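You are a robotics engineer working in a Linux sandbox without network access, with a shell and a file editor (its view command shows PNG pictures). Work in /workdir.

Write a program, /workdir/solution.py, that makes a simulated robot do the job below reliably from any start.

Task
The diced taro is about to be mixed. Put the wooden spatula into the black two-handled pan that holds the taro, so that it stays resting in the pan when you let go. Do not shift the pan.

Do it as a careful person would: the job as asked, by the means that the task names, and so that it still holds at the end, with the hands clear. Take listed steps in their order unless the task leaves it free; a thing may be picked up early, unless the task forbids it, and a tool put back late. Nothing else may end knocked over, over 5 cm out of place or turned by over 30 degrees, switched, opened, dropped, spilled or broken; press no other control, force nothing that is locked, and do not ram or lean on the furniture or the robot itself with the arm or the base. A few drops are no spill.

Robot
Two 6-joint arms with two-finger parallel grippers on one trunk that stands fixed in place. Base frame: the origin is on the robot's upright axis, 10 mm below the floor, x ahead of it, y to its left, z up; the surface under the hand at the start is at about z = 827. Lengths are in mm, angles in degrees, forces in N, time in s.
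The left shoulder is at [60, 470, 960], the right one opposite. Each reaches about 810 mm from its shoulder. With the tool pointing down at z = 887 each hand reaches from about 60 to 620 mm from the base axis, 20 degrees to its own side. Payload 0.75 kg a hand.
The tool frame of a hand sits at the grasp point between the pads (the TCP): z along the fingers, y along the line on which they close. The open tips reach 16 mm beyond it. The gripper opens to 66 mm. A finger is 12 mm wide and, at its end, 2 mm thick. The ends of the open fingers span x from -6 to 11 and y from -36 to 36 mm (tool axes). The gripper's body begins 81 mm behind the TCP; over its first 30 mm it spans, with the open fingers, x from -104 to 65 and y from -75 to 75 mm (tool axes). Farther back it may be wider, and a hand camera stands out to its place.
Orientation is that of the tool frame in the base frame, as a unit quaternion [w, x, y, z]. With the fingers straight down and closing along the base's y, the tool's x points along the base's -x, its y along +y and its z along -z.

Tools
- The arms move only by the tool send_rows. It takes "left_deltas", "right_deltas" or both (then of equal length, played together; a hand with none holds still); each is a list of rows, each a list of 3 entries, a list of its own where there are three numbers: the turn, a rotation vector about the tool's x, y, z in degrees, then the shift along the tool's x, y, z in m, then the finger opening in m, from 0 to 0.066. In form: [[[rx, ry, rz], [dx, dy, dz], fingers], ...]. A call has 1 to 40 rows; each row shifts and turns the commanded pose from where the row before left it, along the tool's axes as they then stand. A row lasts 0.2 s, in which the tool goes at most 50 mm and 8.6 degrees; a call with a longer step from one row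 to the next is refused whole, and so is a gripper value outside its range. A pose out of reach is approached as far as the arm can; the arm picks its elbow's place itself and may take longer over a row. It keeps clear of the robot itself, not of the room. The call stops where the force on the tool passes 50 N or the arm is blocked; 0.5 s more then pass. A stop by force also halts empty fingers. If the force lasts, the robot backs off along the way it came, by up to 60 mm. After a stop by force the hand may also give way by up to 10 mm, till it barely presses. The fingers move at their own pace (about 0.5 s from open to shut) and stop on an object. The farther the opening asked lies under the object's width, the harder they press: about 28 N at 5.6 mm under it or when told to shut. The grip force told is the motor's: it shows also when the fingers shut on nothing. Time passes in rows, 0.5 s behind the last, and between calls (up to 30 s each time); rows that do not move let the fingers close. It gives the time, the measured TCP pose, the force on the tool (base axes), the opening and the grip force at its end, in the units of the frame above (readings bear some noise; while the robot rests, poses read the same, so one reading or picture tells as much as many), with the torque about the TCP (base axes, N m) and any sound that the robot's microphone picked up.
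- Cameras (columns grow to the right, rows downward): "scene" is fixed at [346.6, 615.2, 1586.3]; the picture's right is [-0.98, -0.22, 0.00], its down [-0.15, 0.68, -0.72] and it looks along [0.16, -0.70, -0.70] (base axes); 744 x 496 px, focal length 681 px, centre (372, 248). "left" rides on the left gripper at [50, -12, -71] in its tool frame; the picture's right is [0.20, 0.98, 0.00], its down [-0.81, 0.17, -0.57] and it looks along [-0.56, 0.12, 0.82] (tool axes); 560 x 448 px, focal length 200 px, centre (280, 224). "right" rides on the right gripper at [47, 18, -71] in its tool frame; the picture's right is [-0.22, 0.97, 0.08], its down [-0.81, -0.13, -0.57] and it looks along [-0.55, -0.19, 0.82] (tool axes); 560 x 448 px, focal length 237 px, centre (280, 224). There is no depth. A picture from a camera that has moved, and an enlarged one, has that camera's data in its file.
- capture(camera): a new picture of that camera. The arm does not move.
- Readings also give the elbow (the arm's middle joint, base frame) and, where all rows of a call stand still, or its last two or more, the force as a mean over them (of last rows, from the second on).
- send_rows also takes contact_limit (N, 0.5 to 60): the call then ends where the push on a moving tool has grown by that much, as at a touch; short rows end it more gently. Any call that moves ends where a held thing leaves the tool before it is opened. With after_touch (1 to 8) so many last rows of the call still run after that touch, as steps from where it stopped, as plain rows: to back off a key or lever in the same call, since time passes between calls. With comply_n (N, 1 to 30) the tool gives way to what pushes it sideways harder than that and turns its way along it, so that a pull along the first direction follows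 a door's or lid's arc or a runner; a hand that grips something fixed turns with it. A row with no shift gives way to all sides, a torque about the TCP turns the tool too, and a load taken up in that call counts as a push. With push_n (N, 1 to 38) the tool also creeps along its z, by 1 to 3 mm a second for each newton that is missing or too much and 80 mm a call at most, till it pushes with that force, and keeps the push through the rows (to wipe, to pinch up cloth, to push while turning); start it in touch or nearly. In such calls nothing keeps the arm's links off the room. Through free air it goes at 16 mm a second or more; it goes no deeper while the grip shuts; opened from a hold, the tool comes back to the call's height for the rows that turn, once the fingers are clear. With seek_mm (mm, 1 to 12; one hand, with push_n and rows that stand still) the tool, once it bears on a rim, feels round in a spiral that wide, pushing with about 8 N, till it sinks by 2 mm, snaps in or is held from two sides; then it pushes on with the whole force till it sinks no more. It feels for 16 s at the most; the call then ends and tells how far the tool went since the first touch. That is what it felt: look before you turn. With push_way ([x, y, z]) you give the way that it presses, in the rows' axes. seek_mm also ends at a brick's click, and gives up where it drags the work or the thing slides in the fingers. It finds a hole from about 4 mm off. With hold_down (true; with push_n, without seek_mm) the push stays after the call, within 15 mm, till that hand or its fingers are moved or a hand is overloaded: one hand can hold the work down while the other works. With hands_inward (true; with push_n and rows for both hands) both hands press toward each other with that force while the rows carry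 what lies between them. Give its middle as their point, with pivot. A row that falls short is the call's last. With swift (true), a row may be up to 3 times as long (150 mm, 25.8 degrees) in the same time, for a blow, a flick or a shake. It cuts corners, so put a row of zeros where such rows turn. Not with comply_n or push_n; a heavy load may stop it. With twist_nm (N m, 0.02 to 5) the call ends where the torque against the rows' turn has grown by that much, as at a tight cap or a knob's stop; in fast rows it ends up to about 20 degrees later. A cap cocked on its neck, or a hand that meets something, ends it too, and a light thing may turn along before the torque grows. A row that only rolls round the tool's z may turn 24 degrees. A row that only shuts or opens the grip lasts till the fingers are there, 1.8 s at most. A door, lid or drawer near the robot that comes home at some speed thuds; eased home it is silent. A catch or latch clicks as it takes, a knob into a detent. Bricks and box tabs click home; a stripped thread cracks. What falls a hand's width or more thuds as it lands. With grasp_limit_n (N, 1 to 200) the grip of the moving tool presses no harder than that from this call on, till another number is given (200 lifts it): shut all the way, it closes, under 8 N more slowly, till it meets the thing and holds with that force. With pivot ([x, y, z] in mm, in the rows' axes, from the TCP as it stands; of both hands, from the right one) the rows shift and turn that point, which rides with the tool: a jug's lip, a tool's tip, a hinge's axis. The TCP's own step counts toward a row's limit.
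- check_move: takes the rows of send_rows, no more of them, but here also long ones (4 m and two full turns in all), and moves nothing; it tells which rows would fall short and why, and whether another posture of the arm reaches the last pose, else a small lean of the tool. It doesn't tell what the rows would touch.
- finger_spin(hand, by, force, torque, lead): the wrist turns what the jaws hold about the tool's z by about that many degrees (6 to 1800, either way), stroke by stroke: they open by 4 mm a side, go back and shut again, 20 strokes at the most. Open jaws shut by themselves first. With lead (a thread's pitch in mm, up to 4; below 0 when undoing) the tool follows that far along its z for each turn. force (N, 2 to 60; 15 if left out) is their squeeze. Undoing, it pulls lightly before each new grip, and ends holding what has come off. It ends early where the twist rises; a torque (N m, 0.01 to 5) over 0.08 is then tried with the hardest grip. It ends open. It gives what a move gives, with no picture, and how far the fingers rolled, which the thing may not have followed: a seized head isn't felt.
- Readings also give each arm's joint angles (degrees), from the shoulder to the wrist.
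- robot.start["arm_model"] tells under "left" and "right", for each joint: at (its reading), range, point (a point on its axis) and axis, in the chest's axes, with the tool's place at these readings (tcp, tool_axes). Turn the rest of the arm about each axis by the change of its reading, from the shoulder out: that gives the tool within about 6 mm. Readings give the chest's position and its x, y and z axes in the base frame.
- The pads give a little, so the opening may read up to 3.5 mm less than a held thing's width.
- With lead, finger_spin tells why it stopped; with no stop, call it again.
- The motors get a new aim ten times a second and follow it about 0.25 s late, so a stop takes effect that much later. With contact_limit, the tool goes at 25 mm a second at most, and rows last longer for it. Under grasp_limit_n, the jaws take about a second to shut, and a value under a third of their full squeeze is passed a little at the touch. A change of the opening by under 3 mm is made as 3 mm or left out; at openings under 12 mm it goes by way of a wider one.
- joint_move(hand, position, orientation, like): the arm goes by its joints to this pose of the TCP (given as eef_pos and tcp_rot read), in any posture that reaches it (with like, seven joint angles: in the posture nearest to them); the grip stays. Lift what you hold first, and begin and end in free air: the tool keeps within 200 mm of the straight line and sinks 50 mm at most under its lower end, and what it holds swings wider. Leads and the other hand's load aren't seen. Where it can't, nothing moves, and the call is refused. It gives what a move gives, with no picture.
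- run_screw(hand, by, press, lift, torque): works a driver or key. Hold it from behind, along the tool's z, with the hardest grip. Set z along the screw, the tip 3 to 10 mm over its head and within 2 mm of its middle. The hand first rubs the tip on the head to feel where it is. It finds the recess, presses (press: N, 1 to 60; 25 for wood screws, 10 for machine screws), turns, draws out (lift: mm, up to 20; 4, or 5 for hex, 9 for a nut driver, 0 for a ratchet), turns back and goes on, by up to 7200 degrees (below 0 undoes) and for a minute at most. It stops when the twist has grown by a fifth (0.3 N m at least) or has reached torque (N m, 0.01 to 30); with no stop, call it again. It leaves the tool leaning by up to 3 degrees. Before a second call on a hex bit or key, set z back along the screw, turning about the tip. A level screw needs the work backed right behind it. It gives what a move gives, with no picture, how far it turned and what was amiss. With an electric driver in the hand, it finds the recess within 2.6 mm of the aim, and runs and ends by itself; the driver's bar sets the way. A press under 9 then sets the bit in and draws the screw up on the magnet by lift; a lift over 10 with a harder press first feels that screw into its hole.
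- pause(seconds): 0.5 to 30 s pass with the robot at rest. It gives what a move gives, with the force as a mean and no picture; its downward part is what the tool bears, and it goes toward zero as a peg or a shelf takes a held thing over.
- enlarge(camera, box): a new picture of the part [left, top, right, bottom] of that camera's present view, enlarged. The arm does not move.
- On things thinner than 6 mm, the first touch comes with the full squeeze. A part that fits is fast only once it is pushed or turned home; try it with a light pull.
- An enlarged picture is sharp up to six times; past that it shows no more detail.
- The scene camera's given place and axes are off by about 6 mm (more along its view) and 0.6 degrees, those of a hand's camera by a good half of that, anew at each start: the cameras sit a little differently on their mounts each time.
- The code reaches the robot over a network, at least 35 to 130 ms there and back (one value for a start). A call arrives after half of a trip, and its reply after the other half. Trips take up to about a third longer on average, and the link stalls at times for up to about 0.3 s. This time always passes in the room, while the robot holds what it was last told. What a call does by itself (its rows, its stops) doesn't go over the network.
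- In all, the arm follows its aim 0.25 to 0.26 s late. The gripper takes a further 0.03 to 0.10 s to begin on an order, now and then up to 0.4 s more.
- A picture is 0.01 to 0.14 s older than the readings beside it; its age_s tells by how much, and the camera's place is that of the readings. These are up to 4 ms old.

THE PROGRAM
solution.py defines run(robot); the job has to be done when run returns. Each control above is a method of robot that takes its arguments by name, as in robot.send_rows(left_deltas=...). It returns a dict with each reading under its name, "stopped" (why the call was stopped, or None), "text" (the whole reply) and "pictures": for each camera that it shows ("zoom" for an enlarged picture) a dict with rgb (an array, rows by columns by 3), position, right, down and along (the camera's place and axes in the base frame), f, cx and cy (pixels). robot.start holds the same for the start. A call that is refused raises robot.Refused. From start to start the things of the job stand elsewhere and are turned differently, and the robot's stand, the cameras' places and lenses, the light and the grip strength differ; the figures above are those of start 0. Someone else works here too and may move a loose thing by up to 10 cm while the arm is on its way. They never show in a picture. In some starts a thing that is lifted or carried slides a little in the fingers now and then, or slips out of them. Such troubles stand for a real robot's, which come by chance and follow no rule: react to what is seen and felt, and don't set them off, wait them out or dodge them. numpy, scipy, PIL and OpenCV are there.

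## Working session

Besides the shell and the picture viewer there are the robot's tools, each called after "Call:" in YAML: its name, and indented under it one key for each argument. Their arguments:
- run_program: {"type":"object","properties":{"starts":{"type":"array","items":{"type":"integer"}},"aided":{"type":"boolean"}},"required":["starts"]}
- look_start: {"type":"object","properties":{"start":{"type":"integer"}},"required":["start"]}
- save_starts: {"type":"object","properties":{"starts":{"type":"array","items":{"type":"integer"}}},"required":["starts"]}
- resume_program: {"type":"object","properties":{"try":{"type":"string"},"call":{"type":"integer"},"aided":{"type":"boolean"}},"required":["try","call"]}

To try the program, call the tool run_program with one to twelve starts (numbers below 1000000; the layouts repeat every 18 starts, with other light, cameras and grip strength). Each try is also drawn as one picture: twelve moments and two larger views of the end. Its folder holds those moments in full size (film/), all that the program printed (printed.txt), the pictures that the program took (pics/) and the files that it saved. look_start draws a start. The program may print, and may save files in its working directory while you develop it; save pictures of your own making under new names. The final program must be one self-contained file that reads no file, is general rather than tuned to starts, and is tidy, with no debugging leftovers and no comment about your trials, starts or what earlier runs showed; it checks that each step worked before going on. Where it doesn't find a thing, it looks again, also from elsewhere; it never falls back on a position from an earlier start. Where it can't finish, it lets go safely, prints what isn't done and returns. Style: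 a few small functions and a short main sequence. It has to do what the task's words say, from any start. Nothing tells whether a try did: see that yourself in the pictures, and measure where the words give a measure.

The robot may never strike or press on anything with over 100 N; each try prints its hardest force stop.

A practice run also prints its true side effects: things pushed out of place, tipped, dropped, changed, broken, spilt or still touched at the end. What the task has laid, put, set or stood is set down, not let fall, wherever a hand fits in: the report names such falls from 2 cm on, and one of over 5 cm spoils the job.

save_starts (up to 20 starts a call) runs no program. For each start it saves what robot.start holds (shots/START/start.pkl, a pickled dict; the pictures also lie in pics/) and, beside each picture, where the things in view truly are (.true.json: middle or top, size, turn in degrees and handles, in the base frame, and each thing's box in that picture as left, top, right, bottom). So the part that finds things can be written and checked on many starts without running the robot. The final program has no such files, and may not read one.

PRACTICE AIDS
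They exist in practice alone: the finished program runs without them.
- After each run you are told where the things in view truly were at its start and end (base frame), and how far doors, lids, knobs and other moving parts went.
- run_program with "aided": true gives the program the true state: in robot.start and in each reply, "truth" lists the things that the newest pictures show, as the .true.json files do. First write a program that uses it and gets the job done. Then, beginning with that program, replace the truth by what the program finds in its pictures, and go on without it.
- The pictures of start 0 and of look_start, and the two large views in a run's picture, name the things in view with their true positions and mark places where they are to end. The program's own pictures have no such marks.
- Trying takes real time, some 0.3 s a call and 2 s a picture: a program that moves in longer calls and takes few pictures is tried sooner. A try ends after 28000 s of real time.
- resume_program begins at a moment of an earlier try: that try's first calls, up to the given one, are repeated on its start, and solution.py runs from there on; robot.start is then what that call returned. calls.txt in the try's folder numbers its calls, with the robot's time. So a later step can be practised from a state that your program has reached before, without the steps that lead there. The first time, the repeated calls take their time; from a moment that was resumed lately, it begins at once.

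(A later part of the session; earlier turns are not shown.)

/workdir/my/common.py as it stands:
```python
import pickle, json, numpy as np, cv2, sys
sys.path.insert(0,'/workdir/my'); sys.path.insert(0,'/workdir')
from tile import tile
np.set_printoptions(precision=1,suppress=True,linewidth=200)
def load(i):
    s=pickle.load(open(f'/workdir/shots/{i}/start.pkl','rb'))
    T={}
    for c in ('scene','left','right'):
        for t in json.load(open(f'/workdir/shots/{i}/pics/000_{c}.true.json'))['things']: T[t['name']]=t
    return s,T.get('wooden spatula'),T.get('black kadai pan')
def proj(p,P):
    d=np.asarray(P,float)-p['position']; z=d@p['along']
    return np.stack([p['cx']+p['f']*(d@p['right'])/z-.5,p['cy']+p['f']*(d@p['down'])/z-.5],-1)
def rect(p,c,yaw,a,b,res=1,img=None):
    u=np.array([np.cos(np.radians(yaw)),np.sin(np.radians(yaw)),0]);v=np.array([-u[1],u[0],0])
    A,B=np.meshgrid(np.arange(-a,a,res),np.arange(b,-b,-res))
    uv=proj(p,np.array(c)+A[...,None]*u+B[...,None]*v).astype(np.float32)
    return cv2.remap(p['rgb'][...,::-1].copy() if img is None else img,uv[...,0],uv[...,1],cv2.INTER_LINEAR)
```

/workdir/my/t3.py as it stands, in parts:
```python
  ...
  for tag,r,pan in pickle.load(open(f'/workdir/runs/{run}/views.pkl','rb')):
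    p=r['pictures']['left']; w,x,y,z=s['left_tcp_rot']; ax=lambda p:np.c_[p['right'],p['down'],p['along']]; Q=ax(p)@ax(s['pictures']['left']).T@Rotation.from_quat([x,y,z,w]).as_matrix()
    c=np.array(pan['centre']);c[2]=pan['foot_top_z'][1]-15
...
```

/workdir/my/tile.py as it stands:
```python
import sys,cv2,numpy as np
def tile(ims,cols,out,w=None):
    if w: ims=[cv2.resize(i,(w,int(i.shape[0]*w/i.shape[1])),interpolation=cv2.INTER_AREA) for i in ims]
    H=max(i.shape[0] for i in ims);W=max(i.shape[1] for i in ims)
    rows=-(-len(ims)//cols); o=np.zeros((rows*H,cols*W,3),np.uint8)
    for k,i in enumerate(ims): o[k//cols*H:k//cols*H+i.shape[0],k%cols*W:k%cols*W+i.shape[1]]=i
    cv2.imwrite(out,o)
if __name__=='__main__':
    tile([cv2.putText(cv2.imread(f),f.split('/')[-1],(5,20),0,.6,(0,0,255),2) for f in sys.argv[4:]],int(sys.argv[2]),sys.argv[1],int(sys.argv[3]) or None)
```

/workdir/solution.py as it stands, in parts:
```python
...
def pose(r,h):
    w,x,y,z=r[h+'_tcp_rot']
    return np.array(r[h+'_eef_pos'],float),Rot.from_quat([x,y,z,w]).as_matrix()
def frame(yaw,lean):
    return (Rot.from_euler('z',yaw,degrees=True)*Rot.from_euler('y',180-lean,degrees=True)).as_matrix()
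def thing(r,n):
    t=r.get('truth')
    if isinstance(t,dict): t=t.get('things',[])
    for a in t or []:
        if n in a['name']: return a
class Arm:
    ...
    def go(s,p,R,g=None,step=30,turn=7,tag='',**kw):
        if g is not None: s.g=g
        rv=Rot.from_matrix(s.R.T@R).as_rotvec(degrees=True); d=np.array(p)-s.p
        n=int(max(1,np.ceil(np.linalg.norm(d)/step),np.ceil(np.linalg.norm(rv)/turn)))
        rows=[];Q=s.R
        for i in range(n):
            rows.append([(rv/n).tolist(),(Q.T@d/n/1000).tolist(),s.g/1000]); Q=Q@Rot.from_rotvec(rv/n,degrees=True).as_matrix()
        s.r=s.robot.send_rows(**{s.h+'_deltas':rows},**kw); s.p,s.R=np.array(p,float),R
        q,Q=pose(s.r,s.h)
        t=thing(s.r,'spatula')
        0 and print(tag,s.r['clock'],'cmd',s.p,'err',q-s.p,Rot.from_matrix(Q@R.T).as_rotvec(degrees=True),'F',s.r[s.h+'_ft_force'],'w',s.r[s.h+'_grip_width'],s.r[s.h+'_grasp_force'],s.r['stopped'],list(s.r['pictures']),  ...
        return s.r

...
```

View /workdir/my/a.png

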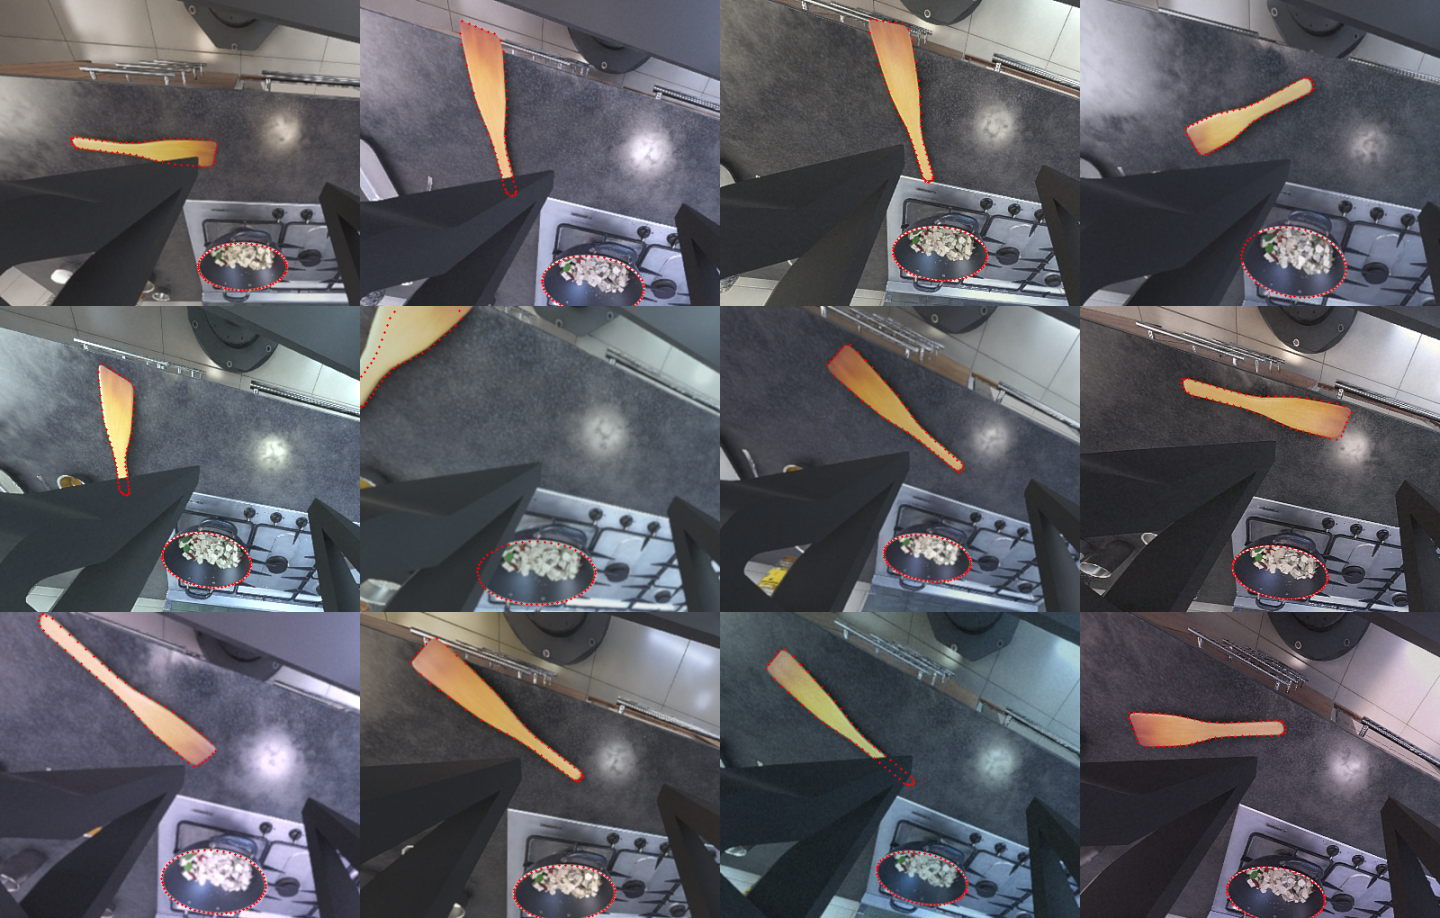

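```bash
cd /workdir/my && python3 - <<'EOF'
s=open('t3.py').read()
s=s.replace("w,x,y,z=r['left_tcp_rot']; Q=Rotation.from_quat([x,y,z,w]).as_matrix()","w,x,y,z=s['left_tcp_rot']; ax=lambda p:np.c_[p['right'],p['down'],p['along']]; Q=ax(p)@ax(s['pictures']['left']).T@Rotation.from_quat([x,y,z,w]).as_matrix()").replace(",np.round(r['left_joint angles'])","")
open('t3.py','w').write(s)
EOF
python3 t3.py
```

```text
0 p0 0.37 0.67 pan err [-24.7  19.3 -27.6] sp [-24.9   7.9   6.4] w [-1.   4.5  3.3] tool [ 1.   4.5 -3.3] res [0.9 1.2 4.4]
0 p1 0.40 0.68 pan err [-21.9  14.8 -21.3] sp [-24.4   7.8  11.3] w [-0.7  4.1  2.6] tool [ 0.8  4.1 -2.6] res [1.1 1.5 5.7]
0 p2 0.31 0.09 pan err [-13.2  16.3 -11.9] sp [ 57.2 -41.8 -59.8] w [-2.6  4.   4.8] tool [ 5.3  0.3 -4.2] res [-4.2  1.7  5.2]
0 p3 0.31 0.34 pan err [ 6.8 -0.4 -5.8] sp [  28.9 -108.6  -52.3] w [-4.6  3.6  3.7] tool [ 4.  -2.6 -5. ] res [ 4.4 -3.5 -5.8]
0 p4 0.18 0.68 pan err [-35.7  19.2 -27.9] sp [-23.3   9.4   0.1] w [-1.1  4.9  3.8] tool [-2.   4.1 -4.4] res [-7.7 -3.1  8.9]
0 p5 0.46 0.02 pan err [ 3.8  3.4 10.8] sp [-23.8 -30.9 -42. ] w [-5.2  3.4  3.8] tool [ 2.4 -3.2 -6.1] res [-3.1  3.2  1.7]
0 h150 0.59 0.32 pan err [-5.   6.8 -1.6] sp [ 1.2 -9.3 38.6] w [-5.2  4.7  4.6] tool [ 2.2 -0.7 -8. ] res [-4.7  3.6  2. ]
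0 h100 0.58 0.25 pan err [ 1.2 13.9 -1. ] sp [ 1.2 -0.2 31.8] w [-5.2  4.5  5.3] tool [ 1.6 -0.8 -8.5] res [-4.8  3.7  1.9]
23 p0 0.28 0.45 pan err [ -5.1 -59.4 -12.1] sp [-41.5 -26.4  43. ] w [-6.   1.9 -5.2] tool [6.  1.9 5.2] res [2.8 3.9 1.3]
23 p1 0.25 0.38 pan err [ -4.2 -77.9  -2.6] sp [-45.9 -28.   42.5] w [-6.1  0.5 -8. ] tool [6.3 1.1 7.8] res [-3.  -0.4  1.2]
23 p2 0.39 0.13 pan err [-22.8 -54.    7.8] sp [-72.6 -75.5 -30. ] w [-5.8  1.5 -5.2] tool [ 3.7 -4.8  5.2] res [ 0.1 -0.  -2. ]
23 p3 0.16 0.02 pan err [ 53.6 -65.8  24.2] sp [24.2 34.8 -5.3] w [-10.    1.7   2.3] tool [ 4.2 -8.5 -4.3] res [ 46.7 -42.5 -23.9]
23 p4 0.15 0.22 pan err [-11.8 -50.8 -15. ] sp [-39.5 -42.9 -14.7] w [-5.6  2.1 -4. ] tool [2.7 5.6 3.6] res [-9.5 -2.6  7.4]
23 p5 0.17 0.31 pan err [  42.2 -121.8   -5.6] sp [ -60.2 -164.4  -45.9] w [-8.7  2.  -2.1] tool [ 4.9 -7.7 -1.3] res [ 64.4 -76.6 -55.8]
23 h150 0.36 0.35 pan err [ 36.5 -63.9  16.3] sp [ -16.4 -120.4  -22.7] w [-2.6 -6.8 -5.5] tool [ 0.3 -6.8  6.1] res [ 38.1 -27.9 -28.9]
23 h100 0.34 0.32 pan err [ 50.7 -74.2  13.9] sp [  -7.7 -176.7  -35.8] w [-3.2 -6.4 -4.8] tool [ 0.3 -7.   5.1] res [ 56.  -41.5 -33.9]
```

View /workdir/my/a.png

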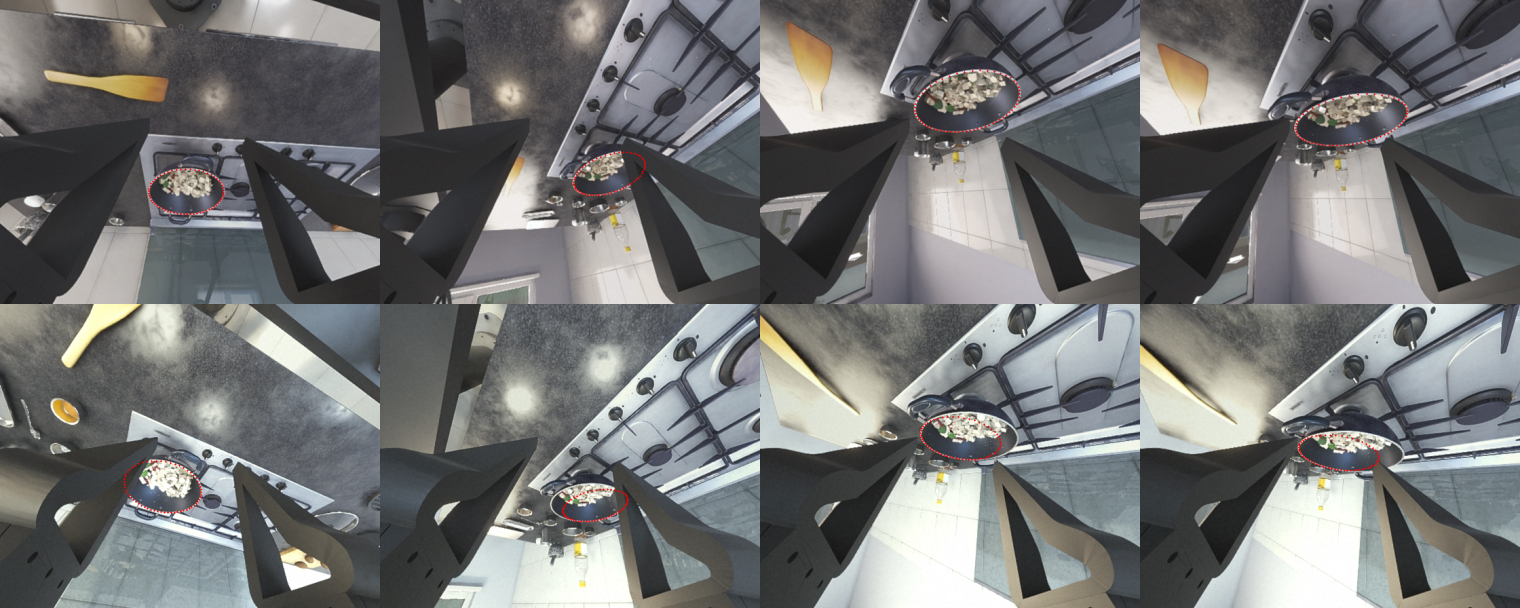

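```bash
cd /workdir && cat > core.py <<'EOF'
"""Lay the wooden spatula in the pan: the blade on the taro, the handle on the rim.

Lengths are in mm and angles in degrees. A pose is a position and a matrix of axes.
The spatula's x axis runs from its handle to its blade, the pan's through its two handles.
"""
from collections import namedtuple
from itertools import product

import cv2
import numpy as np
from scipy.optimize import differential_evolution
from scipy.spatial.transform import Rotation

Thing = namedtuple("Thing", "centre axes size score", defaults=[0.0])
Grip = namedtuple("Grip", "arm station lean flip")  # station: 0 at the handle's end, 1 at the blade's

UP = np.array([0.0, 0.0, 1.0])
FINGERS_DOWN = np.diag([-1.0, 1.0, -1.0])
ARM_LENGTH, HAND_LENGTH = 605, 200  # shoulder to wrist, wrist to TCP
PINCH = 11  # a flat thing is held this far beyond the TCP
HAND_HULL = np.array([*product((-104, 0, 65), (-75, 0, 75), (-81, -140)), *product([0], (-40, 40), (16, -30))])

# The pan's radius is a first guess. Its proportions are in radii, the spatula's in its own length.
PAN_RADIUS = 122
PAN_HANDLE_REACH, PAN_HANDLE_HALF_WIDTH, RIM_OVER_COUNTER, SPATULA_LENGTH = 1.47, 0.4, 0.88, 2.35
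STATIONS = [0, .01, .04, .2, .37, .45, .53, .65, .76, .92, .97]
HALF_WIDTH = [.010, .028, .041, .040, .039, .046, .062, .087, .096, .102, .095]
ARCH = [-.014, -.014, -.013, -.001, .013, .016, .015, .007, -.003, -.018, -.023]
HALF_THICKNESS = 0.014
HOLD_STATION, REST_STATION, REST_SLOPE = 0.19, 0.31, 17
SPATULA_SEEN, RIM_SEEN = 0.3, 0.25  # least scores of a believable fit


class Setback(Exception):
    """A step did not work, and the job has to go on from a fresh look."""


# ---------------------------------------------------------------- geometry

def turn(yaw, pitch=0.0, roll=0.0):
    angles = np.stack(np.broadcast_arrays(yaw, pitch, roll), -1)
    return Rotation.from_euler("ZYX", angles, degrees=True).as_matrix()


def tool_axes(yaw, lean=0.0):
    """Fingers down, their tips leaning forward along the heading."""
    return turn(yaw, -lean) @ FINGERS_DOWN


def heading(vector):
    return np.degrees(np.arctan2(vector[1], vector[0]))


def wrap(angle):
    return (angle + 180) % 360 - 180


def spatula_point(spatula, station, lift=0.0):
    return spatula.centre + spatula.size * spatula.axes @ [station - .5, 0, np.interp(station, STATIONS, ARCH) + lift]


def spatula_outline():
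    s = np.r_[0, .01, .025, np.linspace(.05, .95, 22)]
    side = np.c_[s - .5, np.interp(s, STATIONS, HALF_WIDTH), np.interp(s, STATIONS, ARCH)]
    tip = np.linspace([.472, -.07, -.024], [.498, .075, -.025], 6)
    return np.vstack([side * [1, -1, 1], tip, side[::-1]])


def gap_to_pan(pan, points):
    """Least distance from the points to the room that the pan and its handles take up or overhang."""
    x, y, z = ((np.asarray(points) - pan.centre) @ pan.axes).T
    to_handles = np.maximum(abs(x) - PAN_HANDLE_REACH * pan.size, abs(y) - PAN_HANDLE_HALF_WIDTH * pan.size)
    return np.maximum(np.minimum(np.hypot(x, y) - pan.size, to_handles), z - 15).min()


# ---------------------------------------------------------------- seeing

def project(pic, points):
    local = (points - pic["position"]) @ np.c_[pic["right"], pic["down"], pic["along"]]
    return np.float32(pic["f"] * local[..., :2] / np.maximum(local[..., 2:], 1) + [pic["cx"] - .5, pic["cy"] - .5])


def on_level(pic, pixels, z):
    rays = (pixels - [pic["cx"] - .5, pic["cy"] - .5]) / pic["f"] @ [pic["right"], pic["down"]] + pic["along"]
    return pic["position"] + rays * (z - pic["position"][2]) / np.minimum(rays[..., 2:], -1e-3)


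def sample(image, pixels):
    return cv2.remap(np.float32(image), np.float32(pixels), None, cv2.INTER_LINEAR, borderValue=np.nan)


def woodness(pic):
    red, _, blue = cv2.split(cv2.GaussianBlur(np.float32(pic["rgb"]), (0, 0), .7))
    colour_cast = np.median((red + 10) / (blue + 10))
    return (red - colour_cast * blue) / 80


def brightness(pic):
    return cv2.GaussianBlur(np.float32(pic["rgb"]).mean(2), (0, 0), .6) + 20


def fit(pic, outline, match, guess, pivot, shifts, angles, draws):
    """Shift the guess and turn it about the pivot, within these limits, till its outline best matches the picture."""
    def poses(x):
        axes = guess.axes @ turn(*(x[:, 3:] * angles).T)
        lever = (guess.centre - pivot) @ guess.axes + x[:, :3] * shifts
        return pivot + np.einsum("nij,nj->ni", axes, lever), axes

    def cost(x):
        centres, axes = poses(x.T)
        pixels = project(pic, centres[:, None] + guess.size * outline @ axes.transpose(0, 2, 1))
        outward = (np.roll(pixels, -1, 1) - np.roll(pixels, 1, 1))[..., ::-1] * np.float32([-1, 1])
        outward /= np.hypot(outward[..., :1], outward[..., 1:]) + 1e-6
        return .02 * (x ** 2).sum(0) - np.nan_to_num(match(pixels, outward)).mean(1)

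    pool = np.random.default_rng(0).triangular(-1, 0, 1, (draws, 6))
    best = differential_evolution(cost, [(-1, 1)] * 6, init=pool[np.argsort(cost(pool.T))[:100]], maxiter=150, tol=2e-3,
                                  strategy="randtobest1bin", recombination=.9, polish=False, seed=0,
                                  vectorized=True, updating="deferred")
    centres, axes = poses(best.x[None])
    return Thing(centres[0], axes[0], guess.size, -best.fun)


def fit_spatula(pic, guess, pivot, shifts, angles):
    """The spatula's outline is a sharp edge with the colour of wood on its inside only."""
    wood, light = woodness(pic), brightness(pic) / 80

    def match(pixels, outward):
        colour = sample(wood, pixels - 3 * outward) - sample(wood, pixels + 3 * outward)
        edge = sample(light, pixels - .8 * outward) - sample(light, pixels + .8 * outward)
        return np.tanh(1.5 * colour) * (1 + np.tanh(abs(edge))) / 2

    return fit(pic, spatula_outline(), match, guess, pivot, shifts, angles, 4000)


def fit_rim(pic, guess, pivot, shifts, angles):
    """The pan's rim is a thin bright line with an even, dark wall on its inside."""
    light = np.log(brightness(pic))
    width = max(2.0, 4.5 * pic["f"] / float(np.linalg.norm(guess.centre - pic["position"])))

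    def match(pixels, outward):
        wall, inner, line, outer = (sample(light, pixels + k * width * outward) for k in (-2, -1, 0, 1))
        step = np.clip(line - np.maximum(wall, inner) - abs(wall - inner), 0, 1)
        return np.sqrt(step * np.clip(line - outer + .15, 0, 1))

    return fit(pic, turn(np.arange(0, 360, 6))[:, :, 0], match, guess, pivot, shifts, angles, 30000)


def best_of(things):
    return max(things, key=lambda thing: thing.score)


def spatula_candidates(pic, z, size):
    """Fit the spatula, either way round, to every long wood-coloured patch within reach."""
    _, labels, stats, _ = cv2.connectedComponentsWithStats(np.uint8(woodness(pic) > .4))
    for label in 1 + np.flatnonzero(stats[1:, cv2.CC_STAT_AREA] > 100):
        points = on_level(pic, np.argwhere(labels == label)[:, ::-1], z)
        middle = (points.min(0) + points.max(0)) / 2
        way = np.linalg.eigh(np.cov(points.T))[1][:, -1]
        if .3 * size < np.ptp(points @ way) < 2 * size and np.hypot(*middle[:2]) < 950:
            for yaw in heading(way), heading(-way):
                yield fit_spatula(pic, Thing(middle, turn(yaw), size), middle, (130, 70, 70), (25, 12, 8))


def pan_candidates(pic, z):
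    """Fit the rim at the best few places where a plan view shows a ring, a bare wall and a heap of dice."""
    xs, ys = np.meshgrid(np.arange(200, 1100, 3), np.arange(-700, 700, 3))
    grid = np.dstack([xs, ys, np.full(xs.shape, z)])
    edges = np.minimum(cv2.morphologyEx(np.log(brightness(pic)), cv2.MORPH_GRADIENT, np.ones((3, 3))), .7)
    plan = np.nan_to_num(sample(edges, project(pic, grid)))
    distance = 3 * np.hypot(*np.mgrid[-55:56, -55:56])
    radii = np.arange(.8 * PAN_RADIUS, 1.25 * PAN_RADIUS, 3)
    votes = np.zeros((len(radii), *plan.shape))
    for k, radius in enumerate(radii):
        rim, wall, heap = abs(distance - radius) < 3, abs(distance - .88 * radius) < 5, distance < .4 * radius
        votes[k] = cv2.filter2D(plan, -1, rim / rim.sum() - wall / wall.sum() + .5 * heap / heap.sum())
    for _ in range(3):
        k, row, column = np.unravel_index(votes.argmax(), votes.shape)
        votes[:, np.linalg.norm(grid - grid[row, column], axis=2) < 50] = 0
        centre = pic["position"] + (grid[row, column] - pic["position"]) * PAN_RADIUS / radii[k]
        yield fit_rim(pic, Thing(centre, np.eye(3), PAN_RADIUS), centre, (40, 40, 40), (0, 2, 2))


def handle_votes(pic, pan):
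    """For each heading from 0 to 179, how well bright wires show where the pan's handles would leave the rim."""
    light = np.log(brightness(pic))
    wires = np.array([*product(np.outer((-1, 1), np.linspace(1.03, 1.15, 4)).ravel(), (-.325, .325), [0])])
    cuts = [sample(light, project(pic, pan.centre + pan.size * (wires + [0, y, 0]) @ turn(-np.arange(180))))
            for y in (-.06, 0, .06)]
    return np.nan_to_num(np.clip(cuts[1] - np.maximum(cuts[0], cuts[2]), 0, .5)).mean(1)


# ---------------------------------------------------------------- the arms

class Arm:
    def __init__(self, robot, name):
        self.robot, self.name, self.reading = robot, name, robot.start
        self.side = 1 if name == "left" else -1
        self.shoulder = np.add(robot.start["chest position"], robot.start["arm_model"][name]["point"][1])
        self.opening = 66

    def pose(self):
        w, x, y, z = self.reading[self.name + "_tcp_rot"]
        return np.array(self.reading[self.name + "_eef_pos"]), Rotation.from_quat([x, y, z, w]).as_matrix()

    def holds(self):
        return self.opening == 0 and self.reading[self.name + "_grip_width"] > 4

    def look(self):
        return self.robot.capture(camera=self.name)["pictures"][self.name]

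    def strain(self, position, axes):
        """How hard a pose is for the joints: up to 1 it leaves them room to spare."""
        wrist = position - HAND_LENGTH * axes[:, 2] - self.shoulder
        stretch = np.linalg.norm(wrist)
        dip = np.degrees(np.arccos(min(1, stretch / ARM_LENGTH)) - np.arcsin(wrist[2] / stretch))
        hand = turn(heading(wrist), dip).T @ axes @ turn(0, -90)
        _, bend, _ = Rotation.from_matrix(hand).as_euler("XYX", degrees=True)
        spin = wrap(heading(-axes[:, 0]) - heading(position - self.shoulder))
        return max(stretch / (ARM_LENGTH - 25), 250 / stretch, bend / 115, abs(spin) / 155)

    def path(self, start, goal, step=35):
        """Poses along a straight line, turning the way round that the wrist allows."""
        ends = []
        for position, axes in start, goal:
            yaw, pitch, roll = Rotation.from_matrix(axes @ FINGERS_DOWN).as_euler("ZYX", degrees=True)
            outward = heading(position - self.shoulder)
            ends.append(np.r_[position, outward + wrap(yaw - outward), pitch, roll])
        change = ends[1] - ends[0]
        count = 1 + int(max(np.linalg.norm(change[:3]) / step, np.linalg.norm(change[3:]) / 6))
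        return [(q[:3], turn(*q[3:])) for q in np.linspace(*ends, count + 1)]

    def send(self, rows):
        held = self.holds()
        for first in range(0, len(rows), 40):
            self.reading = self.robot.send_rows(**{self.name + "_deltas": rows[first:first + 40]})
            if held and self.opening == 0 and not self.holds():
                raise Setback("the spatula slipped out of the fingers")
            if self.reading["stopped"]:
                raise Setback(self.reading["stopped"])

    def move(self, position, axes, within=np.inf, step=35):
        """Go to a pose. The soft joints fall short of it, so go on till the reading is near enough."""
        for _ in range(4):
            poses = self.path(self.pose(), (np.asarray(position), axes), step)
            self.send([[Rotation.from_matrix(a.T @ b).as_rotvec(degrees=True).tolist(),
                        ((q - p) @ a / 1000).tolist(), self.opening / 1000]
                       for (p, a), (q, b) in zip(poses, poses[1:])])
            if np.linalg.norm(self.pose()[0] - position) < within:
                break

    def shift(self, by, **pace):
        position, axes = self.pose()
        self.move(position + by, axes, **pace)

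    def set_fingers(self, opening):
        self.opening = opening
        self.send([[[0, 0, 0], [0, 0, 0], opening / 1000]] * 2)

    def feel_down(self, lowest, pushes=3):
        """Sink in small steps till the hand no longer follows them; tell whether it met something."""
        heights = [self.pose()[0][2]]
        while heights[-1] > lowest:
            self.shift(-2 * UP)
            heights.append(self.pose()[0][2])
            window = pushes if heights[0] - heights[-1] > 6 else 15  # at first, friction alone holds the joints
            if len(heights) > window and heights[-1 - window] - heights[-1] < .5 * pushes:
                return True
        return False

    def let_go(self):
        """Open just enough to clear what is held, and back off along the fingers."""
        self.set_fingers(min(66, max(self.reading[self.name + "_grip_width"], 22) + 16))
        self.shift(30 * UP - 50 * self.pose()[1][:, 2], step=12)

    def park(self):
        home = self.shoulder + [120, -200 * self.side, 170]
        position, axes = self.pose()
        if np.linalg.norm(position - home) > 50:
            if position[2] < home[2] - 100:
                inward = (self.shoulder - position) * [.06, .06, 0]
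                self.move(np.r_[position[:2], home[2] - 60] + inward, axes)
            self.opening = 66
            self.move(home, tool_axes(-45 * self.side), within=40)


# ---------------------------------------------------------------- finding

def scene_picture(robot):
    return robot.capture(camera="scene")["pictures"]["scene"]


def find(robot, arms, candidates, least_score, name):
    """Look with the scene camera and, if that fails, with the hands from several places."""
    for arm, x, y in [(None, 0, 0), *product(arms, (300, 430), (130, 330))]:
        if arm:
            arm.move([x, y * arm.side, arm.shoulder[2] + 170], tool_axes(0))
        pic = arm.look() if arm else scene_picture(robot)
        if arm:
            arm.park()
        seen = [thing for thing in candidates(pic) if thing.score > least_score]
        if seen:
            return best_of(seen), pic
    raise Setback(f"the {name} is not to be seen")


def find_spatula(robot, arms, pan):
    z = pan.centre[2] - RIM_OVER_COUNTER * pan.size + 8
    spatula, pic = find(robot, arms, lambda pic: spatula_candidates(pic, z, SPATULA_LENGTH * pan.size),
                        SPATULA_SEEN, "spatula")
    return spatula._replace(centre=on_level(pic, project(pic, spatula.centre), z), axes=turn(heading(spatula.axes[:, 0])))


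def laying_heading(arm, pan):
    """Point the blade away from the shoulder as nearly as keeps the fingers off the pan's handles."""
    outward = heading(pan.centre - arm.shoulder)
    free = heading(pan.axes[:, 0]) + np.r_[45:136, -135:-44]
    return wrap(free[np.argmin(abs(wrap(free - outward)))])


def over_rim(arm, pan, yaw, height):
    return pan.centre + turn(yaw) @ [-1.3 * pan.size, 0, height]


def measure_pan(robot, arms):
    """Find the pan, then measure its rim from where the hand will lay the spatula.

    Gives the pan, the arm on its side, the heading to lay the spatula in, and
    the skew: the turn by which that hand's readings are out of level there.
    """
    far, far_pic = find(robot, arms, lambda pic: pan_candidates(pic, arms[0].shoulder[2] - 30), RIM_SEEN, "pan")
    pan = far._replace(axes=turn(np.argmax(handle_votes(far_pic, far))))
    arm = min(arms, key=lambda arm: np.linalg.norm(pan.centre - arm.shoulder))
    yaw, skew = laying_heading(arm, pan), np.eye(3)
    for height, shift, angle in (190, 70, 13), (100, 25, 5):
        arm.move(over_rim(arm, pan, yaw, height), skew @ tool_axes(yaw, 35), within=12)
        pic, tcp = arm.look(), arm.pose()[0]
        guess = Thing(tcp + skew @ (pan.centre - tcp), skew, pan.size)
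        near = fit_rim(pic, guess, pic["position"], [shift] * 3, [angle] * 3)
        if near.score < RIM_SEEN:
            raise Setback("the hand does not see the pan's rim")
        skew = Rotation.align_vectors([near.axes[:, 2]], [UP])[0].as_matrix()
        ray = (near.centre - pic["position"]) @ skew / near.size
        baseline = (far.centre - far_pic["position"]) / far.size - ray
        size = (pic["position"] - far_pic["position"]) @ baseline / (baseline @ baseline)
        size = np.clip(size, .88 * PAN_RADIUS, 1.12 * PAN_RADIUS)
        pan = Thing(tcp + (pic["position"] - tcp) @ skew + size * ray, pan.axes, size)
    return pan, arm, yaw, skew


# ---------------------------------------------------------------- planning

def grip_pose(spatula, grip, back=0):
    axes = tool_axes(heading(spatula.axes[:, 0]) + grip.flip, grip.lean)
    return spatula_point(spatula, grip.station) - (PINCH + back) * axes[:, 2], axes


def grip_strain(spatula, grip, pan):
    """Up to 1 where the arm reaches this grip and the hand stays clear of the pan."""
    poses = [grip_pose(spatula, grip, back) for back in (0, 100)]
    gap = min(gap_to_pan(pan, position + HAND_HULL @ axes.T) for position, axes in poses)
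    return max(1 + (30 - gap) / 600, *(grip.arm.strain(*pose) for pose in poses))


def resting_spatula(pan, yaw, station=REST_STATION):
    """The spatula as it is to lie, with this station of its handle on the rim."""
    spatula = Thing(np.zeros(3), turn(yaw, REST_SLOPE), SPATULA_LENGTH * pan.size)
    rim = pan.centre - pan.size * turn(yaw)[:, 0]
    return spatula._replace(centre=rim - spatula_point(spatula, station, -HALF_THICKNESS))


def laying_grip(spatula, pan, arm, yaw):
    """The grip, slanted toward the blade, that best serves both on the counter and at the pan, with its strain."""
    def strain(grip):
        at_pan = spatula_point(resting_spatula(pan, yaw), grip.station), tool_axes(yaw, grip.lean - REST_SLOPE)
        return max(grip_strain(spatula, grip, pan), arm.strain(*at_pan), .94)

    grip = min((Grip(arm, HOLD_STATION, lean, 0) for lean in (25, 30, 35, 40)), key=strain)
    return grip, strain(grip)


def spatula_ends(spatula):
    return [spatula_point(spatula, station) for station in (0, .5, 1)]


def plan_relay(spatula, pan, arms, layer, yaw):
    """Choose a grip, and a place on the counter in front of the hob, that make the spatula handy for the laying arm."""
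    plans = []
    for y, new_yaw in product(range(-140, 141, 40), (-80 * layer.side, heading(spatula.axes[:, 0]))):
        goal = Thing(np.array([pan.centre[0] - 2.5 * pan.size, y, spatula.centre[2]]), turn(new_yaw), spatula.size)
        handy = laying_grip(goal, pan, layer, yaw)[1] < 1
        for grip in map(Grip._make, product(arms, (.38, .2), (0, 15, 30), (0, 180))):
            strain = max(grip_strain(place, grip, pan) for place in (spatula, goal))
            if strain < 1.03:
                position, axes = grip_pose(spatula, grip)
                ends = (spatula_ends(spatula) - position) @ axes
                end = grip_pose(goal, grip)
                swing = grip.arm.path((end[0], axes), end)[::3]
                strain = max(strain, *(grip.arm.strain(p + 85 * UP, a) for p, a in swing))
                height = 85 if min(gap_to_pan(pan, p + ends @ a.T) for p, a in swing) > 45 else 180
                cost = 10 * max(strain, .97) + strain - .5 * handy + grip.lean / 300 - grip.station + height / 1000
                plans.append((cost, grip, goal, height))
    if not plans:
        raise Setback("neither hand can get at the spatula")
    return min(plans, key=lambda plan: plan[0])[1:]


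# ---------------------------------------------------------------- handling

def approach(spatula, grip, pan):
    """Bring the open fingers just over the handle, looking again at every stage in case it has been moved."""
    arm, stages, stage = grip.arm, (120, 60, 35), 0
    position, axes = grip_pose(spatula, grip, stages[0])
    arm.move(position + 60 * UP + (arm.shoulder - position) * [.08, .08, 0], axes)
    for _ in range(9):
        arm.move(*grip_pose(spatula, grip, stages[stage]), within=8)
        pic, aim = arm.look(), spatula_point(spatula, grip.station)
        spatula = best_of([fit_spatula(pic, spatula, pic["position"], (50, 50, 40), (14, 14, 10)),
                           *spatula_candidates(pic, aim[2], spatula.size)])
        if spatula.score < SPATULA_SEEN or grip_strain(spatula, grip, pan) > 1.04:
            raise Setback("the spatula is not where the hand can take it")
        stage = stage + 1 if np.linalg.norm(spatula_point(spatula, grip.station) - aim) < stages[stage] / 2 else 0
        if stage == len(stages):
            return spatula
    raise Setback("the hand does not settle over the spatula")


def see_held(arm, held):
    """Measure anew how the spatula sits in the fingers; it is given in the tool's frame."""
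    pic, (position, axes) = arm.look(), arm.pose()
    guess = Thing(position + axes @ held.centre, axes @ held.axes, held.size)
    seen = fit_spatula(pic, guess, position + PINCH * axes[:, 2], (45, 10, 15), (10, 30, 8))
    if seen.score < SPATULA_SEEN:
        raise Setback("the spatula does not sit in the fingers as it should")
    return Thing((seen.centre - position) @ axes, axes.T @ seen.axes, seen.size)


def pick_up(spatula, grip, pan):
    """Pinch the handle with the fingertips on the counter, lift it a little, and tell how it is held."""
    arm = grip.arm
    spatula = approach(spatula, grip, pan)
    position, axes = grip_pose(spatula, grip)
    arm.move(position + 22 * UP, axes, within=4, step=12)
    arm.feel_down(position[2] - 16)
    arm.set_fingers(30)
    arm.shift(-1.5 * UP)
    arm.set_fingers(0)
    if not 14 < arm.reading[arm.name + "_grip_width"] < 34:
        arm.let_go()
        raise Setback("the fingers missed the handle")
    arm.shift(45 * UP, step=10)
    return see_held(arm, Thing((spatula.centre - position) @ axes, axes.T @ spatula.axes, spatula.size))


def relay(spatula, pan, grip, goal, height):
    """Take the spatula to the goal on the counter and set it down there."""
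    arm = grip.arm
    pick_up(spatula, grip, pan)
    position, axes = grip_pose(goal, grip)
    arm.move(position + height * UP, arm.pose()[1], within=20)
    arm.move(position + height * UP, axes)
    arm.move(position + 30 * UP, axes, within=8, step=15)
    arm.feel_down(position[2] - 30)
    arm.let_go()


def pose_to_lay(held, pan, yaw, skew):
    """The tool's pose that puts the held spatula to rest, with the fingers outside the rim."""
    pinched_at = .5 + (PINCH * UP - held.centre) @ held.axes[:, 0] / held.size
    rest = resting_spatula(pan, yaw, max(REST_STATION, pinched_at + .11))
    axes = rest.axes @ held.axes.T
    return rest.centre - axes @ held.centre, skew @ axes


def lay_in_pan(robot, arm, held, pan, yaw, skew):
    position, axes = arm.pose()
    above = over_rim(arm, pan, yaw, 100)
    arm.move(np.r_[position[:2], above[2]], axes, within=25)
    arm.move(above, skew @ turn(yaw) @ held.axes.T, within=15)
    scene_picture(robot)
    for height in 55, 22:
        held = see_held(arm, held)
        position, axes = pose_to_lay(held, pan, yaw, skew)
        arm.move(position + height * UP, axes, within=height / 5, step=12)
    arm.feel_down(position[2] - 8, pushes=2)
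    see_held(arm, held)
    arm.let_go()
    arm.look()


def lies_in_pan(robot):
    scene_picture(robot)
    return True


def run(robot):
    arms = [Arm(robot, "left"), Arm(robot, "right")]
    arms[1].park()
    pan, layer, yaw, skew = measure_pan(robot, arms)
    for _ in range(6):
        try:
            for arm in arms:
                arm.park()
            spatula = find_spatula(robot, arms, pan)
            grip, strain = laying_grip(spatula, pan, layer, yaw)
            if strain > 1 or gap_to_pan(pan, spatula_ends(spatula)) < 30:
                relay(spatula, pan, *plan_relay(spatula, pan, arms, layer, yaw))
                continue
            lay_in_pan(robot, layer, pick_up(spatula, grip, pan), pan, yaw, skew)
            layer.park()
            if lies_in_pan(robot):
                return
        except Setback as setback:
            print("Setback:", setback)
EOF
cat > my/debug_tail.py <<'EOF'


# ======== development wrapper ========
import pickle as _pk, time as _time
np.set_printoptions(precision=1, suppress=True, linewidth=220)
_D = dict(truth={}, fits=[], lines=[], clock=0, depth=0)
def _log(*a): _D['lines'].append('%6.1f ' % _D['clock'] + ' '.join(str(x) for x in a))
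def _tr():
    s, p = _D['truth'].get('wooden spatula'), _D['truth'].get('black kadai pan')
    return ('S%s y%s t%s f%s ' % (np.array(s['centre'], int), s['yaw'], s['tilt'], s['foot_top_z'][0]) if s else '') + ('P%s y%s t%s' % (np.array(p['centre'], int), p['yaw'], p['tilt']) if p else '')
class _Proxy:
    def __init__(s, r):
        s.r = r; s.start = r.start; s.Refused = r.Refused; s.note(r.start)
    def note(s, r):
        for t in r.get('truth') or []: _D['truth'][t['name']] = t
        _D['clock'] = r.get('clock', _D['clock'])
    def __getattr__(s, n):
        def call(**kw):
            r = getattr(s.r, n)(**kw); s.note(r)
            if n == 'send_rows':
                h = 'left' if 'left_deltas' in kw else 'right'
                _log('   .', h[0], len(kw[h + '_deltas']), np.array(r[h + '_eef_pos']), 'F', np.array(r[h + '_ft_force']), 'w', r[h + '_grip_width'], 'j', np.array(r[h + '_joint angles'], int)[[1, 3, 4, 5, 6]], _tr(), r['stopped'] or '', r['text'].split('chest axes')[-1].partition('\n')[2][:200].replace('\n', '|') if not r['stopped'] else '')
            return r
        return call
def _f(x):
    if isinstance(x, Thing): return '<%s ypr%s L%.0f s%.2f>' % (x.centre, Rotation.from_matrix(x.axes).as_euler('ZYX', degrees=True), x.size, x.score)
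    if isinstance(x, Arm): return x.name
    if isinstance(x, tuple): return '(' + ', '.join(_f(y) for y in x) + ')'
    if isinstance(x, np.ndarray) and x.shape == (3, 3): return 'rv%s' % Rotation.from_matrix(x).as_rotvec(degrees=True)
    if isinstance(x, float): return '%.2f' % x
    if isinstance(x, dict): return 'pic'
    return str(x)
def _wrapfn(name):
    fn = globals()[name]
    def g(*a, **k):
        t = _time.process_time(); old = _D.get('in'); 
        if not name.startswith('fit_'): _D['in'] = name
        try: r = fn(*a, **k)
        except Exception as e:
            _log(name, 'RAISED', e); raise
        finally: _D['in'] = old
        if name.startswith('fit_'):
            _D['fits'].append((name, old, a[0], tuple(a[1]), a[2:], tuple(r), dict(_D['truth']), _D['clock']))
            _log('  ', name, _f(r))
        else: _log(name, '->', _f(r), '|', _tr(), 'cpu%.1f' % (_time.process_time() - t))
        return r
    globals()[name] = g
for _n in 'fit_spatula fit_rim find_spatula measure_pan plan_relay approach see_held pick_up relay lay_in_pan lies_in_pan set_down pan_drift'.split():
    if _n in globals(): _wrapfn(_n)
_run = run
def run(robot):
    try: _run(_Proxy(robot))
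    finally:
        open('log.txt', 'w').write('\n'.join(_D['lines']) + '\n')
        _pk.dump(_D['fits'], open('fits.pkl', 'wb'))
EOF
cat > my/mk.sh <<'EOF'
#!/bin/bash
cd /workdir; cat core.py my/debug_tail.py > solution.py; python3 -c "import solution"
EOF
chmod +x my/mk.sh; my/mk.sh
cat > my/t4.py <<'EOF'
from common import *
from core import *
import time
class R: pass
for i in range(80):
    s,sp,pan=load(i); p=s['pictures']['scene']
    t=time.time()
    c=sorted(pan_candidates(p,930),key=lambda t:-t.score); v=handle_votes(p,c[0]); k=np.argmax(v)
    h=heading(np.subtract(*pan['handles'])); far=abs(wrap(2*(np.arange(180)-h)))/2>12
    out=f'{i} rim {c[0].score:.2f}/{c[1].score:.2f} handle err {wrap(2*(k-h))/2:.0f} {v[~far].max():.2f}/{v[far].max():.2f}'
    if i<18:
        r=R(); r.start=s; arms=[Arm(r,'left'),Arm(r,'right')]
        P=Thing(np.r_[pan['centre'][:2],pan['foot_top_z'][1]-15],turn(h),pan['size'][0]*.492); S=Thing(np.array(sp['centre']),turn(sp['yaw']),sp['size'][0])
        yaw=laying_heading(arms[0],P); g,st=laying_grip(S,P,arms[0],yaw); gap=gap_to_pan(P,spatula_ends(S))
        out+=f' yaw {yaw:.0f} lean {g.lean} strain {st:.2f} gap {gap:.0f}'
        if st>1 or gap<30:
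            t=time.time();g,goal,hh=plan_relay(S,P,arms,arms[0],yaw); out+=f' RELAY {g.arm.name} {g[1:]} {goal.centre} {heading(goal.axes[:,0]):.0f} h{hh} {grip_strain(S,g,P):.2f} {grip_strain(goal,g,P):.2f} then {laying_grip(goal,P,arms[0],yaw)[0].lean} {laying_grip(goal,P,arms[0],yaw)[1]:.2f} {time.time()-t:.1f}s'
        print(out)
    elif v[~far].max()<1.6*v[far].max() or c[1].score>.25: print(out)
EOF
cd my; python3 t4.py
```

```text
0 rim 0.68/0.09 handle err 0 0.09/0.06 yaw -46 lean 25 strain 1.52 gap 102 RELAY right (0.38, 0, 0) [380.2  20.  835. ] 93 h85 0.90 1.02 then 25 1.32 0.3s
1 rim 0.55/0.05 handle err 0 0.20/0.06 yaw -51 lean 25 strain 1.33 gap 165 RELAY right (0.38, 0, 180) [347.4 -20.  849. ] -171 h85 0.93 1.02 then 25 1.21 0.3s
2 rim 0.60/0.08 handle err 1 0.34/0.13 yaw -56 lean 25 strain 1.14 gap 39 RELAY left (0.38, 15, 180) [398.6  60.  849. ] -165 h180 0.98 1.00 then 25 1.17 0.2s
3 rim 0.58/0.05 handle err 0 0.19/0.10 yaw -48 lean 35 strain 0.94 gap 133
4 rim 0.55/0.08 handle err 1 0.27/0.12 yaw -46 lean 25 strain 1.47 gap 155 RELAY right (0.38, 15, 180) [381.8 -60.  840. ] 179 h85 0.96 0.91 then 25 1.34 0.2s
5 rim 0.51/0.05 handle err 0 0.19/0.05 yaw -51 lean 25 strain 1.52 gap 238 RELAY right (0.38, 0, 180) [349.3 -20.  839. ] -80 h180 0.82 1.02 then 30 0.95 0.3s
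6 rim 0.52/0.08 handle err -1 0.19/0.10 yaw -58 lean 25 strain 1.06 gap 79 RELAY left (0.38, 0, 0) [410.9 -20.  813. ] -80 h180 0.97 1.03 then 40 0.96 0.2s
7 rim 0.70/0.10 handle err -1 0.41/0.14 yaw -53 lean 25 strain 1.18 gap 184 RELAY left (0.38, 15, 180) [412.8 100.  838. ] 91 h85 0.87 0.98 then 25 1.22 0.3s
8 rim 0.62/0.05 handle err 1 0.17/0.09 yaw -51 lean 25 strain 1.35 gap 71 RELAY left (0.38, 30, 180) [324.8  20.  845. ] 63 h85 0.98 1.01 then 25 1.19 0.3s
9 rim 0.66/0.07 handle err -0 0.27/0.08 yaw -59 lean 25 strain 1.05 gap 94 RELAY left (0.2, 0, 0) [413.3 -60.  834. ] -80 h180 0.99 1.01 then 40 0.99 0.3s
10 rim 0.49/0.04 handle err -0 0.35/0.09 yaw -59 lean 35 strain 1.04 gap 106 RELAY right (0.38, 15, 180) [ 425.7 -100.   823. ] -80 h85 0.90 0.90 then 40 1.00 0.2s
11 rim 0.61/0.15 handle err 1 0.30/0.10 yaw -59 lean 40 strain 1.00 gap 167 RELAY right (0.38, 15, 180) [ 434.7 -100.   814. ] -69 h85 0.98 0.92 then 40 1.00 0.3s
12 rim 0.67/0.34 handle err 0 0.16/0.08 yaw -56 lean 25 strain 1.37 gap 143 RELAY right (0.38, 0, 0) [397.9  20.  816. ] 75 h85 0.87 1.02 then 25 1.26 0.3s
13 rim 0.57/0.12 handle err 0 0.23/0.08 yaw -58 lean 25 strain 1.39 gap 80 RELAY right (0.2, 15, 0) [430.  20. 836.] 94 h85 0.99 0.91 then 25 1.36 0.2s
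14 rim 0.67/0.10 handle err -0 0.33/0.11 yaw -56 lean 25 strain 1.54 gap 199 RELAY right (0.38, 0, 0) [383.4 -20.  849. ] 151 h85 0.94 1.03 then 25 1.40 0.3s
15 rim 0.66/0.08 handle err 0 0.22/0.13 yaw -50 lean 25 strain 1.00 gap 116
16 rim 0.61/0.10 handle err -0 0.34/0.10 yaw -58 lean 35 strain 1.00 gap 96 RELAY right (0.38, 0, 180) [393.9 -60.  824. ] -80 h85 0.99 1.00 then 40 0.98 0.3s
17 rim 0.56/0.08 handle err -1 0.20/0.11 yaw -55 lean 25 strain 1.31 gap 68 RELAY right (0.38, 0, 0) [393.7 -60.  829. ] -80 h85 0.89 1.00 then 40 0.96 0.2s
18 rim 0.53/0.09 handle err 0 0.11/0.11
25 rim 0.38/0.03 handle err 0 0.09/0.07
26 rim 0.55/0.06 handle err 2 0.11/0.10
30 rim 0.49/0.07 handle err 1 0.12/0.10
31 rim 0.58/0.10 handle err -55 0.08/0.11
32 rim 0.52/0.07 handle err -0 0.07/0.05
48 rim 0.63/0.26 handle err 0 0.29/0.10
52 rim 0.53/0.07 handle err 1 0.20/0.13
68 rim 0.51/0.06 handle err -0 0.14/0.12
70 rim 0.43/0.05 handle err 3 0.10/0.07
74 rim 0.60/0.05 handle err -2 0.10/0.07
76 rim 0.63/0.06 handle err 79 0.06/0.07
```

```bash
cd /workdir && sed -i 's|return \[(q\[:3\], turn(\*q\[3:\])) for q|return [(q[:3], turn(*q[3:]) @ FINGERS_DOWN) for q|' core.py && cat > my/t5.py <<'EOF'
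from common import *
from core import *
D=[]
for i in range(80):
    s,sp,pan=load(i); p=s['pictures']['scene']
    c=next(iter(pan_candidates(p,930)))
    D.append((p,c,heading(np.subtract(*pan['handles'])),np.log(brightness(p))))
pickle.dump([(p,tuple(c),h,l) for p,c,h,l in D],open('pans.pkl','wb'))
ims=[]
for z in (-.08,0,.08):
    A,B=np.meshgrid(np.arange(-1.7,1.7,.005),np.arange(.6,-.6,-.005))
    acc=[sample(l,project(p,c.centre+c.size*np.dstack([A,B,A*0+z])@turn(h).T)) for p,c,h,l in D]
    g=[np.minimum(np.hypot(*np.gradient(a)),.1) for a in acc]
    for m in (np.nanmean(acc,0),np.nanmean(g,0)):
        im=cv2.cvtColor(cv2.normalize(m,None,0,255,cv2.NORM_MINMAX).astype(np.uint8),cv2.COLOR_GRAY2BGR)
        for x in range(0,680,20): cv2.line(im,(x,116),(x,124),(0,0,255))
        ims.append(im)
tile(ims,2,'a.png')
for x in (.98,1.02,1.06,1.1,1.14,1.18):
    best=[]
    for y in np.arange(.28,.38,.01):
        for z in np.arange(-.14,.1,.02):
            W=np.array([[a*x,b*y,z] for a in(-1,1) for b in(-1,1)]); t=0
            for p,c,h,l in D:
                k=sample(l,project(p,c.centre+c.size*(W[None]+np.array([[0,-.05,0],[0,0,0],[0,.05,0]])[:,None])@turn(h).T))
                t+=np.nan_to_num(np.clip(k[1]-np.maximum(k[0],k[2]),0,.5)).mean()/80
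            best.append((round(float(t),2),round(float(y),2),round(float(z),2)))
    print(x,max(best))
EOF
cd my; python3 t5.py; python3 t4.py | head -18 | cut -d' ' -f1,8-
```

```text
0.98 (0.06, 0.37, -0.02)
1.02 (0.22, 0.34, -0.02)
1.06 (0.24, 0.33, 0.0)
1.1 (0.24, 0.32, 0.0)
1.14 (0.23, 0.32, 0.02)
1.18 (0.14, 0.31, 0.02)
0 yaw -46 lean 25 strain 1.52 gap 102 RELAY right (0.38, 0, 0) [ 380.2 -140.   835. ] -80 h85 0.90 0.89 then 35 0.94 0.3s
1 yaw -51 lean 25 strain 1.33 gap 165 RELAY right (0.38, 15, 180) [ 347.4 -140.   849. ] -80 h85 0.82 0.80 then 30 0.94 0.3s
2 yaw -56 lean 25 strain 1.14 gap 39 RELAY left (0.38, 0, 0) [398.6  60.  849. ] -80 h180 0.97 0.94 then 40 0.96 0.2s
3 yaw -48 lean 35 strain 0.94 gap 133
4 yaw -46 lean 25 strain 1.47 gap 155 RELAY right (0.38, 30, 180) [ 381.8 -140.   840. ] -80 h85 0.89 0.74 then 35 0.94 0.3s
5 yaw -51 lean 25 strain 1.52 gap 238 RELAY right (0.38, 0, 0) [ 349.3 -140.   839. ] -80 h85 0.82 0.86 then 30 0.94 0.3s
6 yaw -58 lean 25 strain 1.06 gap 79 RELAY left (0.38, 0, 0) [410.9  60.  813. ] -80 h85 0.97 0.95 then 40 0.97 0.3s
7 yaw -53 lean 25 strain 1.18 gap 184 RELAY left (0.38, 0, 0) [412.8 140.  838. ] -80 h180 0.95 0.95 then 40 0.97 0.3s
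8 yaw -51 lean 25 strain 1.35 gap 71 RELAY right (0.38, 0, 0) [ 324.8 -140.   845. ] -80 h180 0.83 0.87 then 25 0.94 0.3s
9 yaw -59 lean 25 strain 1.05 gap 94 RELAY left (0.38, 0, 0) [413.3  60.  834. ] -80 h85 0.92 0.94 then 40 0.99 0.3s
10 yaw -59 lean 35 strain 1.04 gap 106 RELAY right (0.38, 30, 180) [ 425.7 -140.   823. ] -80 h85 0.81 0.80 then 40 1.00 0.2s
11 yaw -59 lean 40 strain 1.00 gap 167 RELAY left (0.38, 15, 0) [434.7  20.  814. ] -69 h85 0.91 0.92 then 40 1.00 0.3s
12 yaw -56 lean 25 strain 1.37 gap 143 RELAY right (0.38, 0, 0) [ 397.9 -140.   816. ] -80 h180 0.87 0.90 then 40 0.98 0.3s
13 yaw -58 lean 25 strain 1.39 gap 80 RELAY right (0.38, 30, 0) [ 430. -140.  836.] 94 h85 0.97 0.75 then 25 1.60 0.2s
14 yaw -56 lean 25 strain 1.54 gap 199 RELAY right (0.38, 0, 0) [ 383.4 -140.   849. ] -80 h85 0.94 0.90 then 40 0.97 0.3s
15 yaw -50 lean 25 strain 1.00 gap 116
16 yaw -58 lean 35 strain 1.00 gap 96 RELAY right (0.38, 30, 180) [ 393.9 -140.   824. ] -80 h85 0.90 0.82 then 40 0.98 0.3s
17 yaw -55 lean 25 strain 1.31 gap 68 RELAY right (0.38, 0, 0) [ 393.7 -140.   829. ] -80 h85 0.89 0.90 then 40 0.96 0.3s
```

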